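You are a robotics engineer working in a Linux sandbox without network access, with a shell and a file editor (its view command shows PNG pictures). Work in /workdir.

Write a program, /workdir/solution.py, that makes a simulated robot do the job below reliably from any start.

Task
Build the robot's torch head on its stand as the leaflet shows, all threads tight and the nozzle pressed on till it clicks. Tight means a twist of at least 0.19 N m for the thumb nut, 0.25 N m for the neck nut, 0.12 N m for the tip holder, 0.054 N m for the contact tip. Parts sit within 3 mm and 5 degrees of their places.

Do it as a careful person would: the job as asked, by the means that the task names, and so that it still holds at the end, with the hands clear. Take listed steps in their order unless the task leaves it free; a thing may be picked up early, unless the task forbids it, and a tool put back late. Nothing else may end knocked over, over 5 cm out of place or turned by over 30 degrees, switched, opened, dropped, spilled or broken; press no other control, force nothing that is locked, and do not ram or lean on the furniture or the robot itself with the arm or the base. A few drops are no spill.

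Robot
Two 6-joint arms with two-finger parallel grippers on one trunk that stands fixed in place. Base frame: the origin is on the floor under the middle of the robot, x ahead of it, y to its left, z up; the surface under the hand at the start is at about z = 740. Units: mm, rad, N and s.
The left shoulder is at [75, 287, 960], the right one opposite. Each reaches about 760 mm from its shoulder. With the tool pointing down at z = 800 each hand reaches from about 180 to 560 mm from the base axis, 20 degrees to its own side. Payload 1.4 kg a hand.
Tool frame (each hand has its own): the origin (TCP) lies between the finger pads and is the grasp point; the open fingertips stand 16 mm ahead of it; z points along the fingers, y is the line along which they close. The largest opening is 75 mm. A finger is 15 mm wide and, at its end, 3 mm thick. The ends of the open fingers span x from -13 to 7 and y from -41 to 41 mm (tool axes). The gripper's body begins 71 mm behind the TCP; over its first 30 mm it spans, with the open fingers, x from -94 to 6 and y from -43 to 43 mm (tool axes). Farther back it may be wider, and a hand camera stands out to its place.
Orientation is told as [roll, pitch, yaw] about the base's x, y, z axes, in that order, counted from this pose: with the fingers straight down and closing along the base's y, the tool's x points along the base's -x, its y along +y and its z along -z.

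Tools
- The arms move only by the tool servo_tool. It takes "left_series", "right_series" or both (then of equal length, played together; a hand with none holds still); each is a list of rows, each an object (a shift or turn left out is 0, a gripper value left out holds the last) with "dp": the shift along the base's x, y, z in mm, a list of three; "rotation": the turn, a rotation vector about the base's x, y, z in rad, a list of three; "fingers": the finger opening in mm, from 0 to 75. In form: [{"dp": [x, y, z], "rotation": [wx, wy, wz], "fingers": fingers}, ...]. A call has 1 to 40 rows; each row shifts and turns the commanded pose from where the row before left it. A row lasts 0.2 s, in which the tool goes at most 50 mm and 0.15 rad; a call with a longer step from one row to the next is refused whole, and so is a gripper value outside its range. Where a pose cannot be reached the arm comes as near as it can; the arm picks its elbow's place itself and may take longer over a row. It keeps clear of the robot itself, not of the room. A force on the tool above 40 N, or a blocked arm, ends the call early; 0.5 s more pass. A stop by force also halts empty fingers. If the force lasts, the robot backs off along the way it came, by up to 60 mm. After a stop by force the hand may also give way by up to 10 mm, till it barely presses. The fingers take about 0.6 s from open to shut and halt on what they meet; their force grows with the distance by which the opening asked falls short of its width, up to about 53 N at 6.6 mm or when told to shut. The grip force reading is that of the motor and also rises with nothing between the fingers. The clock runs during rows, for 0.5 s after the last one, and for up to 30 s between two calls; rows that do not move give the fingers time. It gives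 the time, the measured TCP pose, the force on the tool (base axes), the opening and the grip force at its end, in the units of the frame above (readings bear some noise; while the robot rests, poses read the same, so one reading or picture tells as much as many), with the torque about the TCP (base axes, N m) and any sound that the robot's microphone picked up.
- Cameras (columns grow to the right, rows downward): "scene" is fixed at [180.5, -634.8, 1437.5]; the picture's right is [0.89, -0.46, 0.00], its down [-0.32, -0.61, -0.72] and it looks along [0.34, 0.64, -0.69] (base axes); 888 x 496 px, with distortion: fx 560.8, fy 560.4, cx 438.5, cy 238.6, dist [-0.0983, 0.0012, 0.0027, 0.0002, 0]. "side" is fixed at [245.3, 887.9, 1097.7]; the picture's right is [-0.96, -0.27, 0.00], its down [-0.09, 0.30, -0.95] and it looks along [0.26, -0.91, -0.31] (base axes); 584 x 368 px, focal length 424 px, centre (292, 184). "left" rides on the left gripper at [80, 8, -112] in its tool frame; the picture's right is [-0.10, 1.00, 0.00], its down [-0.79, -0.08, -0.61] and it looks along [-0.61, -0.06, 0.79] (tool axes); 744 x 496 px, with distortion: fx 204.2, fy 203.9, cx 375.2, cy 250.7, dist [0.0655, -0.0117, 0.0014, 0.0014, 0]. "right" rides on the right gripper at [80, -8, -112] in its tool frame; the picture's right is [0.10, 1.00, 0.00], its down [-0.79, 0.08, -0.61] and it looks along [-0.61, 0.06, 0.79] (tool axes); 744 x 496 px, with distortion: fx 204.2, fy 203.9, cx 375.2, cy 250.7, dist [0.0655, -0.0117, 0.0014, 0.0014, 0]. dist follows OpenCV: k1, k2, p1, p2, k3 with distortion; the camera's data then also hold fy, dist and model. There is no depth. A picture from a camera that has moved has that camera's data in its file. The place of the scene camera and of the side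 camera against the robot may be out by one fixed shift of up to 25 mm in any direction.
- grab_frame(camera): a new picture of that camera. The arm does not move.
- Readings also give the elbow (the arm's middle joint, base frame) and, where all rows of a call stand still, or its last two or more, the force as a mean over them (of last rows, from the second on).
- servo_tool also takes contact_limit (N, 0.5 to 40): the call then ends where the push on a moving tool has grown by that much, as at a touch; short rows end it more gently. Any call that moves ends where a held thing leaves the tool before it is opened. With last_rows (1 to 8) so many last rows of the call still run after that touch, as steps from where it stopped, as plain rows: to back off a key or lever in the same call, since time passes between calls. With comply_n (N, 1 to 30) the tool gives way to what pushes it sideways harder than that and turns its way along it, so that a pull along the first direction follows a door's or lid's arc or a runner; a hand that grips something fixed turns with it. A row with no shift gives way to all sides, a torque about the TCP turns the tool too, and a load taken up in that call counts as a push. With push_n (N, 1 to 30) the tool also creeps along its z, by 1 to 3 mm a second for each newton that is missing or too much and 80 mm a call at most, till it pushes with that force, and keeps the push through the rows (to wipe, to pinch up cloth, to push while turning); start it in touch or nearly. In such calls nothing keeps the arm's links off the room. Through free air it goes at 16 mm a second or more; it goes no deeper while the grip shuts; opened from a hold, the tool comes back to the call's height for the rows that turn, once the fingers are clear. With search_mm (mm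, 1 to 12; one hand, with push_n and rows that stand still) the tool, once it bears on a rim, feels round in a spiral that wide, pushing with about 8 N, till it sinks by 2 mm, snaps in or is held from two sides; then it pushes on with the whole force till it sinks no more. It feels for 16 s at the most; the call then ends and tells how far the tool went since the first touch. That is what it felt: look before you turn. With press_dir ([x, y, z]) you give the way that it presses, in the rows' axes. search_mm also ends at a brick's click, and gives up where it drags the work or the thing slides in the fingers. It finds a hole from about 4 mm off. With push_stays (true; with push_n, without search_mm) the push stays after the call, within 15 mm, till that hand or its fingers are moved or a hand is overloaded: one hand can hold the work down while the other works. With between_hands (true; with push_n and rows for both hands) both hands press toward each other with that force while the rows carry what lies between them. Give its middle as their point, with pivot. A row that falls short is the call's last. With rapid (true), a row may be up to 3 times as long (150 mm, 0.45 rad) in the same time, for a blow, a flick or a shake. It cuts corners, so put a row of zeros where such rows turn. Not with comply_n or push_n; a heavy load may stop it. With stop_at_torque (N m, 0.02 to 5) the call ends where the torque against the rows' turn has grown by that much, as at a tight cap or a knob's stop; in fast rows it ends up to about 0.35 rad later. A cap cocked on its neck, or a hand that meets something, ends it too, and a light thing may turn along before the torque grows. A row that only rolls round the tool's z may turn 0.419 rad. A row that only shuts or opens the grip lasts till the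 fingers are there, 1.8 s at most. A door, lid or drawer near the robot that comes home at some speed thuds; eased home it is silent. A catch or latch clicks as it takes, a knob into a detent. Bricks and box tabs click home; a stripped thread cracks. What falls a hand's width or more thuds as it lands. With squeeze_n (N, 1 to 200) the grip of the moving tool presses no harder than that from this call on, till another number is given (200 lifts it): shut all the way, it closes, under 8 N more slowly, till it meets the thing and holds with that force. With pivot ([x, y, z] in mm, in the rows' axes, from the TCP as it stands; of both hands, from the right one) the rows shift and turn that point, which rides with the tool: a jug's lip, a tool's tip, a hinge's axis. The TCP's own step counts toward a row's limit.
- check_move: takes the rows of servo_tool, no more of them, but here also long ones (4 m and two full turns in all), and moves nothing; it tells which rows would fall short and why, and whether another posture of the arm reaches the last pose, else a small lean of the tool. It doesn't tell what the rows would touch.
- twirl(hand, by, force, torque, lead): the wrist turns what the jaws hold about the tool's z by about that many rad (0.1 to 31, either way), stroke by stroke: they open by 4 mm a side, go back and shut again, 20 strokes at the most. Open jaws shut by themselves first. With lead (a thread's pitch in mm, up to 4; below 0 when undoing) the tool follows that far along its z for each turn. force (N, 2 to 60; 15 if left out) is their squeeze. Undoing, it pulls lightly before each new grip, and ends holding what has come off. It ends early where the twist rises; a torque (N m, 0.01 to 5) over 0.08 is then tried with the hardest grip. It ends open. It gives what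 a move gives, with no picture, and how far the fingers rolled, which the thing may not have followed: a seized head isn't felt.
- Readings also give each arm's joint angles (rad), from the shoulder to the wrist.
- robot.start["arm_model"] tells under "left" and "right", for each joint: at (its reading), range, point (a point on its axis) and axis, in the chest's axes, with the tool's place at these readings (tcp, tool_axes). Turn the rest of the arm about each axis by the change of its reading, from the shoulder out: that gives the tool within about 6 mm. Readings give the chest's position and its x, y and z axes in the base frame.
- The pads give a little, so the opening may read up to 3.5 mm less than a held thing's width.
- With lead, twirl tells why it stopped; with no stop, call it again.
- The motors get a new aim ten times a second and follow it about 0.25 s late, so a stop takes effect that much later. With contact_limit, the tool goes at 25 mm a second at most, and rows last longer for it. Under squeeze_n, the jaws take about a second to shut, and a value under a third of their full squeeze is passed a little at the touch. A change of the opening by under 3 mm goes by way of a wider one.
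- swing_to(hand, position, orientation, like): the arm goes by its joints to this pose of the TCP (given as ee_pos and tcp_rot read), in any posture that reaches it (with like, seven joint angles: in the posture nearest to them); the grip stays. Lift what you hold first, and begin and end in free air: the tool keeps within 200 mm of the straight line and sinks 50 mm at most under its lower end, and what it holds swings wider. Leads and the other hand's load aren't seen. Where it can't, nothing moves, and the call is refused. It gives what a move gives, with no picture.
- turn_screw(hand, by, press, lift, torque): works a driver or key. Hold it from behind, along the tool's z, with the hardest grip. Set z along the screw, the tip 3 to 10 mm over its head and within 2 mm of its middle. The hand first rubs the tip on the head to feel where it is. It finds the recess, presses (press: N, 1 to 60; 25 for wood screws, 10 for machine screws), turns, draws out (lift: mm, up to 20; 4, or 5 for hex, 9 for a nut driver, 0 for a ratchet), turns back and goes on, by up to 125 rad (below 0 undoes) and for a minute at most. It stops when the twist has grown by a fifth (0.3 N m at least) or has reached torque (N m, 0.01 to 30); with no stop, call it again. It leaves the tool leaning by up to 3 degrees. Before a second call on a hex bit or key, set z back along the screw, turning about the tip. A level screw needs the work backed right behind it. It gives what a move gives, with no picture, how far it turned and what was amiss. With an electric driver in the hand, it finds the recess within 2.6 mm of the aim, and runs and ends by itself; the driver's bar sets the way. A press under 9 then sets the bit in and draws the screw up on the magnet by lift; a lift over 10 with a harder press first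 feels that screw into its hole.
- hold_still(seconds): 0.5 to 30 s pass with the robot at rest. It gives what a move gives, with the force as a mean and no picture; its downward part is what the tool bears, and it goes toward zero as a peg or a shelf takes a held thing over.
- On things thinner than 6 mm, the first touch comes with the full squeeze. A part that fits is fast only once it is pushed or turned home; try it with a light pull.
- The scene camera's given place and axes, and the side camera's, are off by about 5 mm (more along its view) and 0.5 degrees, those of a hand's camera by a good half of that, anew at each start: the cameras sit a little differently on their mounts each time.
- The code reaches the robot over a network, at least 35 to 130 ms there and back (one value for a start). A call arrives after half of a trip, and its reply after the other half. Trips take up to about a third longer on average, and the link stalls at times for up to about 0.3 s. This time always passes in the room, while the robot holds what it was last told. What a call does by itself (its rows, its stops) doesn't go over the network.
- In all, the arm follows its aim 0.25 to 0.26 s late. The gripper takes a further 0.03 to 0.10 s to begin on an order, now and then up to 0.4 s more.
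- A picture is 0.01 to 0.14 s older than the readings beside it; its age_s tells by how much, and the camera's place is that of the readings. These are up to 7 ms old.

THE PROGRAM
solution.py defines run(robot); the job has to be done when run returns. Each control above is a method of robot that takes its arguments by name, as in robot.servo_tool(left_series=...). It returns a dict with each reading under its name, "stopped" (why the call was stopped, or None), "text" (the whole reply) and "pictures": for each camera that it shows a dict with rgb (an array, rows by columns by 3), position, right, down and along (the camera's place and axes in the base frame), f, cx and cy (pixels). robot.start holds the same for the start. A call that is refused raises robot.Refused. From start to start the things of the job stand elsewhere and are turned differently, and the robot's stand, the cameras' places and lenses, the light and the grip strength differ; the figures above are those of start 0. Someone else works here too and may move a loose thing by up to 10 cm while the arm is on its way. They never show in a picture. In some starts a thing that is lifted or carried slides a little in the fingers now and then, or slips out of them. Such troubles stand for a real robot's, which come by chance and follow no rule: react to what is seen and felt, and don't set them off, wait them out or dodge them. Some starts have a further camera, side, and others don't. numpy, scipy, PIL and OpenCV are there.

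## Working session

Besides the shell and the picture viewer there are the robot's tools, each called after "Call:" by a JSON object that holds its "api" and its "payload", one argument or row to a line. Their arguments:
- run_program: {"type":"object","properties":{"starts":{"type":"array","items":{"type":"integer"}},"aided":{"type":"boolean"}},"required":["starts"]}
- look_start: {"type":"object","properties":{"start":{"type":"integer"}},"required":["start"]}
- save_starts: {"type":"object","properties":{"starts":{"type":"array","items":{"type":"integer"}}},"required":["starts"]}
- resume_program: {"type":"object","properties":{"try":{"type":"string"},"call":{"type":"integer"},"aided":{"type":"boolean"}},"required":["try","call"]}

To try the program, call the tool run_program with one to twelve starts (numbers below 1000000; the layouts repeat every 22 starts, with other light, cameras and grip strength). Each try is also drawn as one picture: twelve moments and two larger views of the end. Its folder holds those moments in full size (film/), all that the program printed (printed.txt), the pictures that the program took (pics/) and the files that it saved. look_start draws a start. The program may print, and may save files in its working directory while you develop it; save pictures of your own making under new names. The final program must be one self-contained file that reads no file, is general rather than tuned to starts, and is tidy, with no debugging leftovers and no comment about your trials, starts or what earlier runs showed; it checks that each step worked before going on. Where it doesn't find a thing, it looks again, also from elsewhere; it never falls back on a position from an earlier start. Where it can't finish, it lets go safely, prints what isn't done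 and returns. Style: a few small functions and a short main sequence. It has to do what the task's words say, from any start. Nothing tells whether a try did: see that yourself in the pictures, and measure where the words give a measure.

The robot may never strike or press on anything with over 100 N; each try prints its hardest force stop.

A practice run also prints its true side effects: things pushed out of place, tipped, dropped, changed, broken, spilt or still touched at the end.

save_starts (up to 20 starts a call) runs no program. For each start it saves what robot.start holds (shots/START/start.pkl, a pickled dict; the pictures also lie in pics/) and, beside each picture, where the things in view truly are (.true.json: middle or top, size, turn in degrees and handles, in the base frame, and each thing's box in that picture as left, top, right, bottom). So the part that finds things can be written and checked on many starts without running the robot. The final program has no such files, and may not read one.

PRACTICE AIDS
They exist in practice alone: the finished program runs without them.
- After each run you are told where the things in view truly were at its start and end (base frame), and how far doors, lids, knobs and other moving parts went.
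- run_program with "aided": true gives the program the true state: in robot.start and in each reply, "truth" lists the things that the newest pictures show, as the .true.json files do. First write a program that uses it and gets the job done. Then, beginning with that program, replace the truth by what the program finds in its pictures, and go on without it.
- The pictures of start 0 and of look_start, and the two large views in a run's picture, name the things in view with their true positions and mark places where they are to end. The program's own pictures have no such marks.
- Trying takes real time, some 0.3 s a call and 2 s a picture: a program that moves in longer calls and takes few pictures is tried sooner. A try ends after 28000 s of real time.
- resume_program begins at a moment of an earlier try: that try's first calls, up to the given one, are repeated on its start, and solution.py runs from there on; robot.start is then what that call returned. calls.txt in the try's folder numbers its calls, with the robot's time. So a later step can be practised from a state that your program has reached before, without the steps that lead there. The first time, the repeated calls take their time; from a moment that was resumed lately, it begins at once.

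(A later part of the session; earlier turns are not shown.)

Call:
{"api": "run_program", "payload": {
  "starts": [236,248,249,250,251,252,253,254,255,256,257,258]
}}

```text
start 236: the program ran to its end; ended at 3085 s after 1403 calls; force stops 0; side effects: none; picture: runs/073_start236/film.png
truly, at the start (base frame, mm): insulating plate middle [429.0, 226.0, 745.0], turned -87.0 degrees; torch body middle [618.0, 66.0, 766.0], turned 141.0 degrees; rubber boot middle [510.0, 433.0, 755.0], turned -27.0 degrees; torch neck middle [570.0, -205.0, 808.0], turned -90.0 degrees; wire liner middle [570.0, -265.0, 768.0], turned -90.0 degrees; insulator sleeve middle [395.0, -155.0, 747.0], turned 56.0 degrees; gas diffuser middle [571.0, -63.0, 746.0], turned 98.0 degrees; thumb nut middle [753.0, 214.0, 749.0], turned -18.0 degrees; thumb nut middle [624.0, 351.0, 749.0], turned 79.0 degrees; neck nut middle [393.0, 42.0, 749.0], turned -117.0 degrees; tip holder middle [408.0, -234.0, 758.0], turned 163.0 degrees; contact tip middle [570.0, -320.0, 791.0], turned -90.0 degrees; gas nozzle middle [317.0, -77.0, 777.0], turned 124.0 degrees
truly, at the end (base frame, mm): insulating plate middle [490.0, -49.0, 773.0], turned -90.0 degrees; torch body middle [491.0, -51.0, 804.0], turned 90.0 degrees; rubber boot middle [491.0, -51.0, 801.0], turned -75.0 degrees; torch neck middle [491.0, -51.0, 856.0], turned -89.0 degrees; wire liner middle [491.0, -50.0, 886.0], turned -71.0 degrees; insulator sleeve middle [491.0, -50.0, 883.0], turned 60.0 degrees; gas diffuser middle [491.0, -51.0, 919.0], turned 52.0 degrees; thumb nut middle [490.0, -100.0, 795.0], turned -125.0 degrees; thumb nut middle [490.0, 0.0, 795.0], turned 9.0 degrees;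 neck nut middle [491.0, -51.0, 829.0], turned -134.0 degrees; tip holder middle [491.0, -51.0, 908.0], turned 165.0 degrees; contact tip middle [491.0, -51.0, 934.0], turned -56.0 degrees; gas nozzle middle [490.0, -51.0, 916.0], turned 110.0 degrees
The torch head is built.

start 248: the program ran to its end; ended at 3670 s after 1653 calls; force stops 0; side effects: none; picture: runs/073_start248/film.png
truly, at the start (base frame, mm): insulating plate middle [359.0, 209.0, 745.0], turned 33.0 degrees; torch body middle [572.0, 254.0, 766.0], turned 124.0 degrees; rubber boot middle [464.0, 417.0, 755.0], turned 32.0 degrees; torch neck middle [570.0, -105.0, 808.0], turned -90.0 degrees; wire liner middle [570.0, -165.0, 768.0], turned -90.0 degrees; insulator sleeve middle [324.0, 49.0, 747.0], turned 99.0 degrees; gas diffuser middle [382.0, -65.0, 746.0], turned -58.0 degrees; thumb nut middle [690.0, 385.0, 749.0], turned -136.0 degrees; thumb nut middle [381.0, 120.0, 749.0], turned 51.0 degrees; neck nut middle [397.0, -199.0, 749.0], turned -22.0 degrees; tip holder middle [588.0, 96.0, 758.0], turned -147.0 degrees; contact tip middle [570.0, -220.0, 791.0], turned -90.0 degrees; gas nozzle middle [472.0, -269.0, 777.0], turned -57.0 degrees
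truly, at the end (base frame, mm): insulating plate middle [491.0, 49.0, 773.0], turned -90.0 degrees; torch body middle [491.0, 50.0, 804.0], turned 90.0 degrees; rubber boot middle [491.0, 50.0, 801.0], turned -13.0 degrees; torch neck middle [491.0, 50.0, 856.0], turned -90.0 degrees; insulator sleeve middle [491.0, 50.0, 883.0], turned 107.0 degrees; gas diffuser middle [490.0, 50.0, 919.0], turned -31.0 degrees; thumb nut middle [490.0, 100.0, 795.0], turned 158.0 degrees; thumb nut middle [490.0, 0.0, 795.0], turned 17.0 degrees; neck nut middle [491.0, 50.0, 829.0], turned -18.0 degrees; tip holder middle [491.0, 50.0, 908.0], turned -144.0 degrees; contact tip middle [491.0, 50.0, 934.0], turned -51.0 degrees; gas nozzle middle [491.0, 50.0, 916.0], turned -16.0 degrees
Fitting the insulating plate: the insulating plate has left the fingers
Fitting the torch body: the torch body is not where it was
Fitting the rubber boot: the right arm did not get through: out of reach
Fitting the rubber boot: the right arm did not get through: out of reach
The torch head is built.

start 249: the program ran to its end; ended at 3156 s after 1552 calls; force stops 0; side effects: none; picture: runs/073_start249/film.png
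truly, at the start (base frame, mm): insulating plate middle [338.0, 163.0, 745.0], turned -15.0 degrees; torch body middle [649.0, 501.0, 766.0], turned -36.0 degrees; rubber boot middle [416.0, 330.0, 755.0], turned -63.0 degrees; torch neck middle [570.0, -5.0, 808.0], turned -90.0 degrees; wire liner middle [570.0, -65.0, 768.0], turned -90.0 degrees; insulator sleeve middle [468.0, -10.0, 747.0], turned -139.0 degrees; gas diffuser middle [352.0, -53.0, 746.0], turned -75.0 degrees; thumb nut middle [544.0, 574.0, 749.0], turned -28.0 degrees; thumb nut middle [508.0, 425.0, 749.0], turned -132.0 degrees; neck nut middle [535.0, -239.0, 749.0], turned 54.0 degrees; tip holder middle [511.0, -94.0, 758.0], turned 89.0 degrees; contact tip middle [570.0, -120.0, 791.0], turned -90.0 degrees; gas nozzle middle [480.0, -138.0, 777.0], turned 167.0 degrees
truly, at the end (base frame, mm): insulating plate middle [491.0, 150.0, 773.0], turned -90.0 degrees; torch body middle [491.0, 149.0, 804.0], turned -90.0 degrees; rubber boot middle [491.0, 148.0, 801.0], turned -150.0 degrees; torch neck middle [491.0, 149.0, 856.0], turned -89.0 degrees; insulator sleeve middle [491.0, 149.0, 883.0], turned -168.0 degrees; thumb nut middle [490.0, 100.0, 795.0], turned -144.0 degrees; thumb nut middle [490.0, 200.0, 795.0], turned 141.0 degrees; neck nut middle [491.0, 149.0, 829.0], turned 77.0 degrees; tip holder middle [491.0, 149.0, 908.0], turned 111.0 degrees; contact tip middle [491.0, 149.0, 934.0], turned -72.0 degrees; gas nozzle middle [491.0, 149.0, 916.0], turned -169.0 degrees
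Fitting the rubber boot: the rubber boot is not where it was
Fitting the insulator sleeve: the insulator sleeve does not go on
The torch head is built.

start 250: the program ran to its end; ended at 2954 s after 1272 calls; force stops 0; side effects: none; picture: runs/073_start250/film.png
truly, at the start (base frame, mm): insulating plate middle [380.0, 104.0, 745.0], turned 41.0 degrees; torch body middle [625.0, 286.0, 766.0], turned 17.0 degrees; rubber boot middle [493.0, 351.0, 755.0], turned -94.0 degrees; torch neck middle [570.0, -155.0, 808.0], turned -90.0 degrees; insulator sleeve middle [495.0, -150.0, 747.0], turned 78.0 degrees; gas diffuser middle [520.0, 137.0, 746.0], turned 129.0 degrees; thumb nut middle [291.0, 269.0, 749.0], turned -125.0 degrees; thumb nut middle [573.0, 483.0, 749.0], turned -163.0 degrees; neck nut middle [705.0, -280.0, 749.0], turned 48.0 degrees; tip holder middle [472.0, -276.0, 758.0], turned 39.0 degrees; contact tip middle [570.0, -270.0, 791.0], turned -90.0 degrees; gas nozzle middle [372.0, -288.0, 777.0], turned 170.0 degrees
truly, at the end (base frame, mm): insulating plate middle [490.0, 1.0, 773.0], turned 90.0 degrees; torch body middle [490.0, -1.0, 804.0], turned -90.0 degrees; rubber boot middle [491.0, -1.0, 801.0], turned -132.0 degrees; torch neck middle [490.0, -1.0, 856.0], turned -88.0 degrees; insulator sleeve middle [491.0, -1.0, 883.0], turned 93.0 degrees; gas diffuser middle [491.0, 0.0, 919.0], turned 104.0 degrees; thumb nut middle [490.0, 50.0, 795.0], turned -159.0 degrees; thumb nut middle [490.0, -50.0, 795.0], turned 80.0 degrees; neck nut middle [490.0, -1.0, 829.0], turned 28.0 degrees; tip holder middle [490.0, -1.0, 908.0], turned 69.0 degrees; contact tip middle [490.0, -1.0,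 934.0], turned -63.0 degrees; gas nozzle middle [490.0, -1.0, 917.0], turned -159.0 degrees
The torch head is built.

start 251: the program ran to its end; ended at 2838 s after 1276 calls; force stops 0; side effects: none; picture: runs/073_start251/film.png
truly, at the start (base frame, mm): insulating plate middle [396.0, 327.0, 745.0], turned -78.0 degrees; torch body middle [425.0, 550.0, 766.0], turned -118.0 degrees; rubber boot middle [618.0, 135.0, 755.0], turned 172.0 degrees; torch neck middle [570.0, -5.0, 808.0], turned -90.0 degrees; wire liner middle [570.0, -65.0, 768.0], turned -90.0 degrees; insulator sleeve middle [404.0, 1.0, 747.0], turned -108.0 degrees; gas diffuser middle [488.0, -261.0, 746.0], turned 110.0 degrees; thumb nut middle [550.0, 330.0, 749.0], turned 47.0 degrees; thumb nut middle [752.0, 565.0, 749.0], turned -175.0 degrees; neck nut middle [483.0, 294.0, 749.0], turned -139.0 degrees; tip holder middle [521.0, -12.0, 758.0], turned 161.0 degrees; contact tip middle [570.0, -120.0, 791.0], turned -90.0 degrees; gas nozzle middle [378.0, -182.0, 777.0], turned 0.0 degrees
truly, at the end (base frame, mm): insulating plate middle [490.0, 149.0, 773.0], turned -90.0 degrees; torch body middle [490.0, 151.0, 804.0], turned -90.0 degrees; rubber boot middle [491.0, 150.0, 801.0], turned 178.0 degrees; torch neck middle [490.0, 151.0, 856.0], turned -89.0 degrees; insulator sleeve middle [491.0, 151.0, 883.0], turned -86.0 degrees; thumb nut middle [490.0, 100.0, 795.0], turned -39.0 degrees; thumb nut middle [490.0, 200.0, 795.0], turned 99.0 degrees; neck nut middle [490.0, 151.0, 829.0], turned -169.0 degrees; tip holder middle [490.0, 151.0, 908.0], turned 134.0 degrees; contact tip middle [490.0, 151.0, 934.0], turned -72.0 degrees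; gas nozzle middle [490.0, 150.0, 916.0], turned 39.0 degrees
Fitting the thumb nut: the thumb nut is not on the torch
The torch head is built.

start 252: the program ran to its end; ended at 2906 s after 1282 calls; force stops 0; side effects: none; picture: runs/073_start252/film.png
truly, at the start (base frame, mm): insulating plate middle [328.0, 289.0, 745.0], turned 42.0 degrees; torch body middle [345.0, 1.0, 766.0], turned 54.0 degrees; rubber boot middle [582.0, 229.0, 755.0], turned -59.0 degrees; torch neck middle [570.0, -105.0, 808.0], turned -90.0 degrees; wire liner middle [570.0, -165.0, 768.0], turned -90.0 degrees; insulator sleeve middle [297.0, -284.0, 747.0], turned 132.0 degrees; gas diffuser middle [637.0, -259.0, 746.0], turned -12.0 degrees; thumb nut middle [520.0, 413.0, 749.0], turned 98.0 degrees; thumb nut middle [509.0, 271.0, 749.0], turned -59.0 degrees; neck nut middle [497.0, -181.0, 749.0], turned -137.0 degrees; tip holder middle [573.0, 59.0, 758.0], turned -46.0 degrees; contact tip middle [570.0, -220.0, 791.0], turned -90.0 degrees; gas nozzle middle [518.0, -413.0, 777.0], turned 172.0 degrees
truly, at the end (base frame, mm): insulating plate middle [490.0, 50.0, 773.0], turned -90.0 degrees; torch body middle [490.0, 50.0, 804.0], turned 90.0 degrees; rubber boot middle [491.0, 49.0, 801.0], turned -87.0 degrees; torch neck middle [490.0, 50.0, 856.0], turned -88.0 degrees; insulator sleeve middle [491.0, 49.0, 883.0], turned 173.0 degrees; thumb nut middle [490.0, 100.0, 795.0], turned 9.0 degrees; thumb nut middle [490.0, 0.0, 795.0], turned -143.0 degrees; neck nut middle [490.0, 50.0, 829.0], turned -138.0 degrees; tip holder middle [490.0, 50.0, 908.0], turned -26.0 degrees; contact tip middle [490.0, 50.0, 934.0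], turned -41.0 degrees; gas nozzle middle [491.0, 50.0, 917.0], turned -131.0 degrees
The torch head is built.

start 253: the program ran to its end; ended at 3042 s after 1316 calls; force stops 0; side effects: none; picture: runs/073_start253/film.png
truly, at the start (base frame, mm): insulating plate middle [453.0, 340.0, 745.0], turned -53.0 degrees; torch body middle [608.0, 281.0, 766.0], turned 100.0 degrees; rubber boot middle [514.0, 207.0, 755.0], turned -91.0 degrees; torch neck middle [570.0, -105.0, 808.0], turned -90.0 degrees; wire liner middle [570.0, -165.0, 768.0], turned -90.0 degrees; insulator sleeve middle [451.0, -233.0, 747.0], turned -20.0 degrees; gas diffuser middle [408.0, 130.0, 746.0], turned 158.0 degrees; thumb nut middle [566.0, 453.0, 749.0], turned -15.0 degrees; thumb nut middle [446.0, 225.0, 749.0], turned 147.0 degrees; neck nut middle [334.0, -141.0, 749.0], turned -100.0 degrees; tip holder middle [452.0, -82.0, 758.0], turned 126.0 degrees; contact tip middle [570.0, -220.0, 791.0], turned -90.0 degrees; gas nozzle middle [637.0, -245.0, 777.0], turned 31.0 degrees
truly, at the end (base frame, mm): insulating plate middle [490.0, 49.0, 773.0], turned -89.0 degrees; torch body middle [490.0, 50.0, 804.0], turned 89.0 degrees; rubber boot middle [491.0, 49.0, 801.0], turned -118.0 degrees; torch neck middle [490.0, 50.0, 856.0], turned -90.0 degrees; insulator sleeve middle [490.0, 51.0, 883.0], turned 2.0 degrees; gas diffuser middle [491.0, 50.0, 919.0], turned 164.0 degrees; thumb nut middle [490.0, 100.0, 795.0], turned -101.0 degrees; thumb nut middle [490.0, 0.0, 795.0], turned 64.0 degrees; neck nut middle [490.0, 50.0, 829.0], turned -97.0 degrees; tip holder middle [490.0, 50.0, 908.0], turned 117.0 degrees; contact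 tip middle [490.0, 50.0, 934.0], turned -57.0 degrees; gas nozzle middle [490.0, 50.0, 917.0], turned 71.0 degrees
The torch head is built.

start 254: the program ran to its end; ended at 3271 s after 1483 calls; force stops 0; side effects: none; picture: runs/073_start254/film.png
truly, at the start (base frame, mm): insulating plate middle [470.0, 226.0, 745.0], turned 132.0 degrees; torch body middle [273.0, 275.0, 766.0], turned 122.0 degrees; rubber boot middle [373.0, 370.0, 755.0], turned -173.0 degrees; torch neck middle [570.0, -105.0, 808.0], turned -90.0 degrees; wire liner middle [570.0, -165.0, 768.0], turned -90.0 degrees; insulator sleeve middle [341.0, -231.0, 747.0], turned -126.0 degrees; gas diffuser middle [377.0, 148.0, 746.0], turned -61.0 degrees; thumb nut middle [533.0, 365.0, 749.0], turned -127.0 degrees; thumb nut middle [305.0, 123.0, 749.0], turned 173.0 degrees; neck nut middle [454.0, -97.0, 749.0], turned 172.0 degrees; tip holder middle [566.0, -332.0, 758.0], turned -97.0 degrees; contact tip middle [570.0, -220.0, 791.0], turned -90.0 degrees; gas nozzle middle [410.0, -370.0, 777.0], turned 93.0 degrees
truly, at the end (base frame, mm): insulating plate middle [490.0, 49.0, 773.0], turned 90.0 degrees; torch body middle [490.0, 50.0, 804.0], turned 91.0 degrees; rubber boot middle [491.0, 50.0, 801.0], turned 143.0 degrees; torch neck middle [490.0, 50.0, 856.0], turned -89.0 degrees; insulator sleeve middle [490.0, 50.0, 883.0], turned -86.0 degrees; gas diffuser middle [490.0, 50.0, 919.0], turned -57.0 degrees; thumb nut middle [490.0, 100.0, 795.0], turned 107.0 degrees; thumb nut middle [490.0, 0.0, 795.0], turned 137.0 degrees; neck nut middle [490.0, 50.0, 829.0], turned 172.0 degrees; tip holder middle [490.0, 50.0, 908.0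], turned -57.0 degrees; contact tip middle [490.0, 50.0, 934.0], turned -53.0 degrees; gas nozzle middle [489.0, 50.0, 916.0], turned 150.0 degrees
Fitting the thumb nut: the thumb nut is not where it was
The torch head is built.

start 255: the program ran to its end; ended at 3197 s after 1399 calls; force stops 0; side effects: none; picture: runs/073_start255/film.png
truly, at the start (base frame, mm): insulating plate middle [526.0, 328.0, 745.0], turned 84.0 degrees; torch body middle [317.0, 423.0, 766.0], turned -114.0 degrees; rubber boot middle [410.0, 278.0, 755.0], turned 37.0 degrees; torch neck middle [570.0, -105.0, 808.0], turned -90.0 degrees; wire liner middle [570.0, -165.0, 768.0], turned -90.0 degrees; insulator sleeve middle [326.0, -257.0, 747.0], turned 90.0 degrees; gas diffuser middle [609.0, -269.0, 746.0], turned 149.0 degrees; thumb nut middle [631.0, 309.0, 749.0], turned -39.0 degrees; thumb nut middle [418.0, 405.0, 749.0], turned -49.0 degrees; neck nut middle [421.0, -89.0, 749.0], turned -78.0 degrees; tip holder middle [377.0, 84.0, 758.0], turned -86.0 degrees; contact tip middle [570.0, -220.0, 791.0], turned -90.0 degrees; gas nozzle middle [535.0, -282.0, 777.0], turned -107.0 degrees
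truly, at the end (base frame, mm): insulating plate middle [489.0, 49.0, 773.0], turned -90.0 degrees; torch body middle [490.0, 49.0, 804.0], turned 90.0 degrees; rubber boot middle [491.0, 49.0, 801.0], turned -52.0 degrees; torch neck middle [490.0, 49.0, 856.0], turned -87.0 degrees; insulator sleeve middle [491.0, 49.0, 883.0], turned 125.0 degrees; thumb nut middle [490.0, 100.0, 795.0], turned -107.0 degrees; thumb nut middle [490.0, 0.0, 795.0], turned -148.0 degrees; neck nut middle [490.0, 49.0, 829.0], turned -65.0 degrees; tip holder middle [490.0, 49.0, 908.0], turned -108.0 degrees; contact tip middle [490.0, 49.0, 934.0], turned -60.0 degrees; gas nozzle middle [490.0, 49.0, 917.0], turned -92.0 degrees
Fitting the torch body: the right arm did not get through: out of reach
Fitting the rubber boot: the rubber boot is not where it was
The torch head is built.

start 256: the program ran to its end; ended at 3347 s after 1383 calls; force stops 0; side effects: none; picture: runs/073_start256/film.png
truly, at the start (base frame, mm): insulating plate middle [658.0, 340.0, 745.0], turned 104.0 degrees; torch body middle [484.0, 278.0, 766.0], turned -164.0 degrees; rubber boot middle [498.0, 472.0, 755.0], turned 24.0 degrees; torch neck middle [570.0, -105.0, 808.0], turned -90.0 degrees; wire liner middle [570.0, -165.0, 768.0], turned -90.0 degrees; insulator sleeve middle [622.0, 48.0, 747.0], turned 92.0 degrees; gas diffuser middle [444.0, -107.0, 746.0], turned -172.0 degrees; thumb nut middle [524.0, 186.0, 749.0], turned 108.0 degrees; thumb nut middle [622.0, 235.0, 749.0], turned -96.0 degrees; neck nut middle [368.0, 99.0, 749.0], turned 143.0 degrees; tip holder middle [388.0, -235.0, 758.0], turned -180.0 degrees; contact tip middle [570.0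, -220.0, 791.0], turned -90.0 degrees; gas nozzle middle [482.0, -373.0, 777.0], turned -110.0 degrees
truly, at the end (base frame, mm): insulating plate middle [490.0, 49.0, 773.0], turned 90.0 degrees; torch body middle [490.0, 49.0, 804.0], turned 90.0 degrees; rubber boot middle [491.0, 49.0, 801.0], turned -28.0 degrees; torch neck middle [490.0, 50.0, 856.0], turned -90.0 degrees; insulator sleeve middle [491.0, 49.0, 883.0], turned 123.0 degrees; thumb nut middle [490.0, 0.0, 795.0], turned 28.0 degrees; thumb nut middle [490.0, 100.0, 795.0], turned -163.0 degrees; neck nut middle [490.0, 49.0, 829.0], turned 123.0 degrees; tip holder middle [490.0, 50.0, 908.0], turned -170.0 degrees; contact tip middle [490.0, 50.0, 934.0], turned -63.0 degrees; gas nozzle middle [490.0, 49.0, 916.0], turned -62.0 degrees
Fitting the insulating plate: the right arm did not get through: out of reach
The torch head is built.

start 257: the program ran to its end; ended at 3016 s after 1316 calls; force stops 0; side effects: none; picture: runs/073_start257/film.png
truly, at the start (base frame, mm): insulating plate middle [488.0, 122.0, 745.0], turned 170.0 degrees; torch body middle [370.0, 371.0, 766.0], turned 20.0 degrees; rubber boot middle [493.0, 290.0, 755.0], turned -162.0 degrees; torch neck middle [570.0, -205.0, 808.0], turned -90.0 degrees; wire liner middle [570.0, -265.0, 768.0], turned -90.0 degrees; insulator sleeve middle [578.0, -76.0, 747.0], turned -116.0 degrees; gas diffuser middle [417.0, -65.0, 746.0], turned -104.0 degrees; thumb nut middle [631.0, 88.0, 749.0], turned 113.0 degrees; thumb nut middle [598.0, 188.0, 749.0], turned -12.0 degrees; neck nut middle [351.0, 109.0, 749.0], turned 74.0 degrees; tip holder middle [438.0, -451.0, 758.0],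 turned 48.0 degrees; contact tip middle [570.0, -320.0, 791.0], turned -90.0 degrees; gas nozzle middle [634.0, -157.0, 777.0], turned 1.0 degrees
truly, at the end (base frame, mm): insulating plate middle [490.0, -51.0, 773.0], turned 90.0 degrees; torch body middle [490.0, -50.0, 804.0], turned -91.0 degrees; rubber boot middle [491.0, -51.0, 801.0], turned 160.0 degrees; torch neck middle [490.0, -51.0, 856.0], turned -88.0 degrees; insulator sleeve middle [491.0, -50.0, 883.0], turned -153.0 degrees; thumb nut middle [490.0, 0.0, 795.0], turned 62.0 degrees; thumb nut middle [490.0, -100.0, 795.0], turned -94.0 degrees; neck nut middle [490.0, -50.0, 829.0], turned 33.0 degrees; tip holder middle [490.0, -50.0, 908.0], turned 78.0 degrees; gas nozzle middle [490.0, -51.0, 917.0], turned 14.0 degrees
Fitting the torch body: the torch body is not where it was
The torch head is built.

start 258: the program ran to its end; ended at 3305 s after 1446 calls; force stops 0; side effects: none; picture: runs/073_start258/film.png
truly, at the start (base frame, mm): insulating plate middle [429.0, 226.0, 745.0], turned -87.0 degrees; torch body middle [618.0, 66.0, 766.0], turned 141.0 degrees; rubber boot middle [510.0, 433.0, 755.0], turned -27.0 degrees; torch neck middle [570.0, -205.0, 808.0], turned -90.0 degrees; wire liner middle [570.0, -265.0, 768.0], turned -90.0 degrees; insulator sleeve middle [395.0, -155.0, 747.0], turned 56.0 degrees; gas diffuser middle [571.0, -63.0, 746.0], turned 98.0 degrees; thumb nut middle [753.0, 214.0, 749.0], turned -18.0 degrees; thumb nut middle [624.0, 351.0, 749.0], turned 79.0 degrees; neck nut middle [393.0, 42.0, 749.0], turned -117.0 degrees; tip holder middle [408.0, -234.0, 758.0], turned 163.0 degrees; contact tip middle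 [570.0, -320.0, 791.0], turned -90.0 degrees; gas nozzle middle [317.0, -77.0, 777.0], turned 124.0 degrees
truly, at the end (base frame, mm): insulating plate middle [490.0, -49.0, 773.0], turned -90.0 degrees; torch body middle [491.0, -50.0, 804.0], turned 90.0 degrees; rubber boot middle [491.0, -51.0, 801.0], turned -77.0 degrees; torch neck middle [491.0, -50.0, 856.0], turned -87.0 degrees; insulator sleeve middle [491.0, -50.0, 883.0], turned 60.0 degrees; gas diffuser middle [490.0, -50.0, 919.0], turned 51.0 degrees; thumb nut middle [490.0, 0.0, 795.0], turned -76.0 degrees; thumb nut middle [490.0, -100.0, 795.0], turned 60.0 degrees; neck nut middle [491.0, -50.0, 829.0], turned -136.0 degrees; tip holder middle [491.0, -50.0, 908.0], turned 162.0 degrees; gas nozzle middle [491.0, -51.0, 916.0], turned 110.0 degrees
Fitting the insulating plate: no way to bring the insulating plate to its place
Fitting the insulating plate: no way to bring the insulating plate to its place
Fitting the insulating plate: the insulating plate is not where it was
The torch head is built.
```

```bash
cd /workdir && cmp solution.py final_v4.py && echo same && python3 -m py_compile solution.py && echo compiles && wc -l solution.py && grep -nE "open\(|imwrite|np\.save|pickle|truth|\.save\(" solution.py | head
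```

```text
same
compiles
1898 solution.py
286:        """Takes the view's pose as the truth about the hand."""
```

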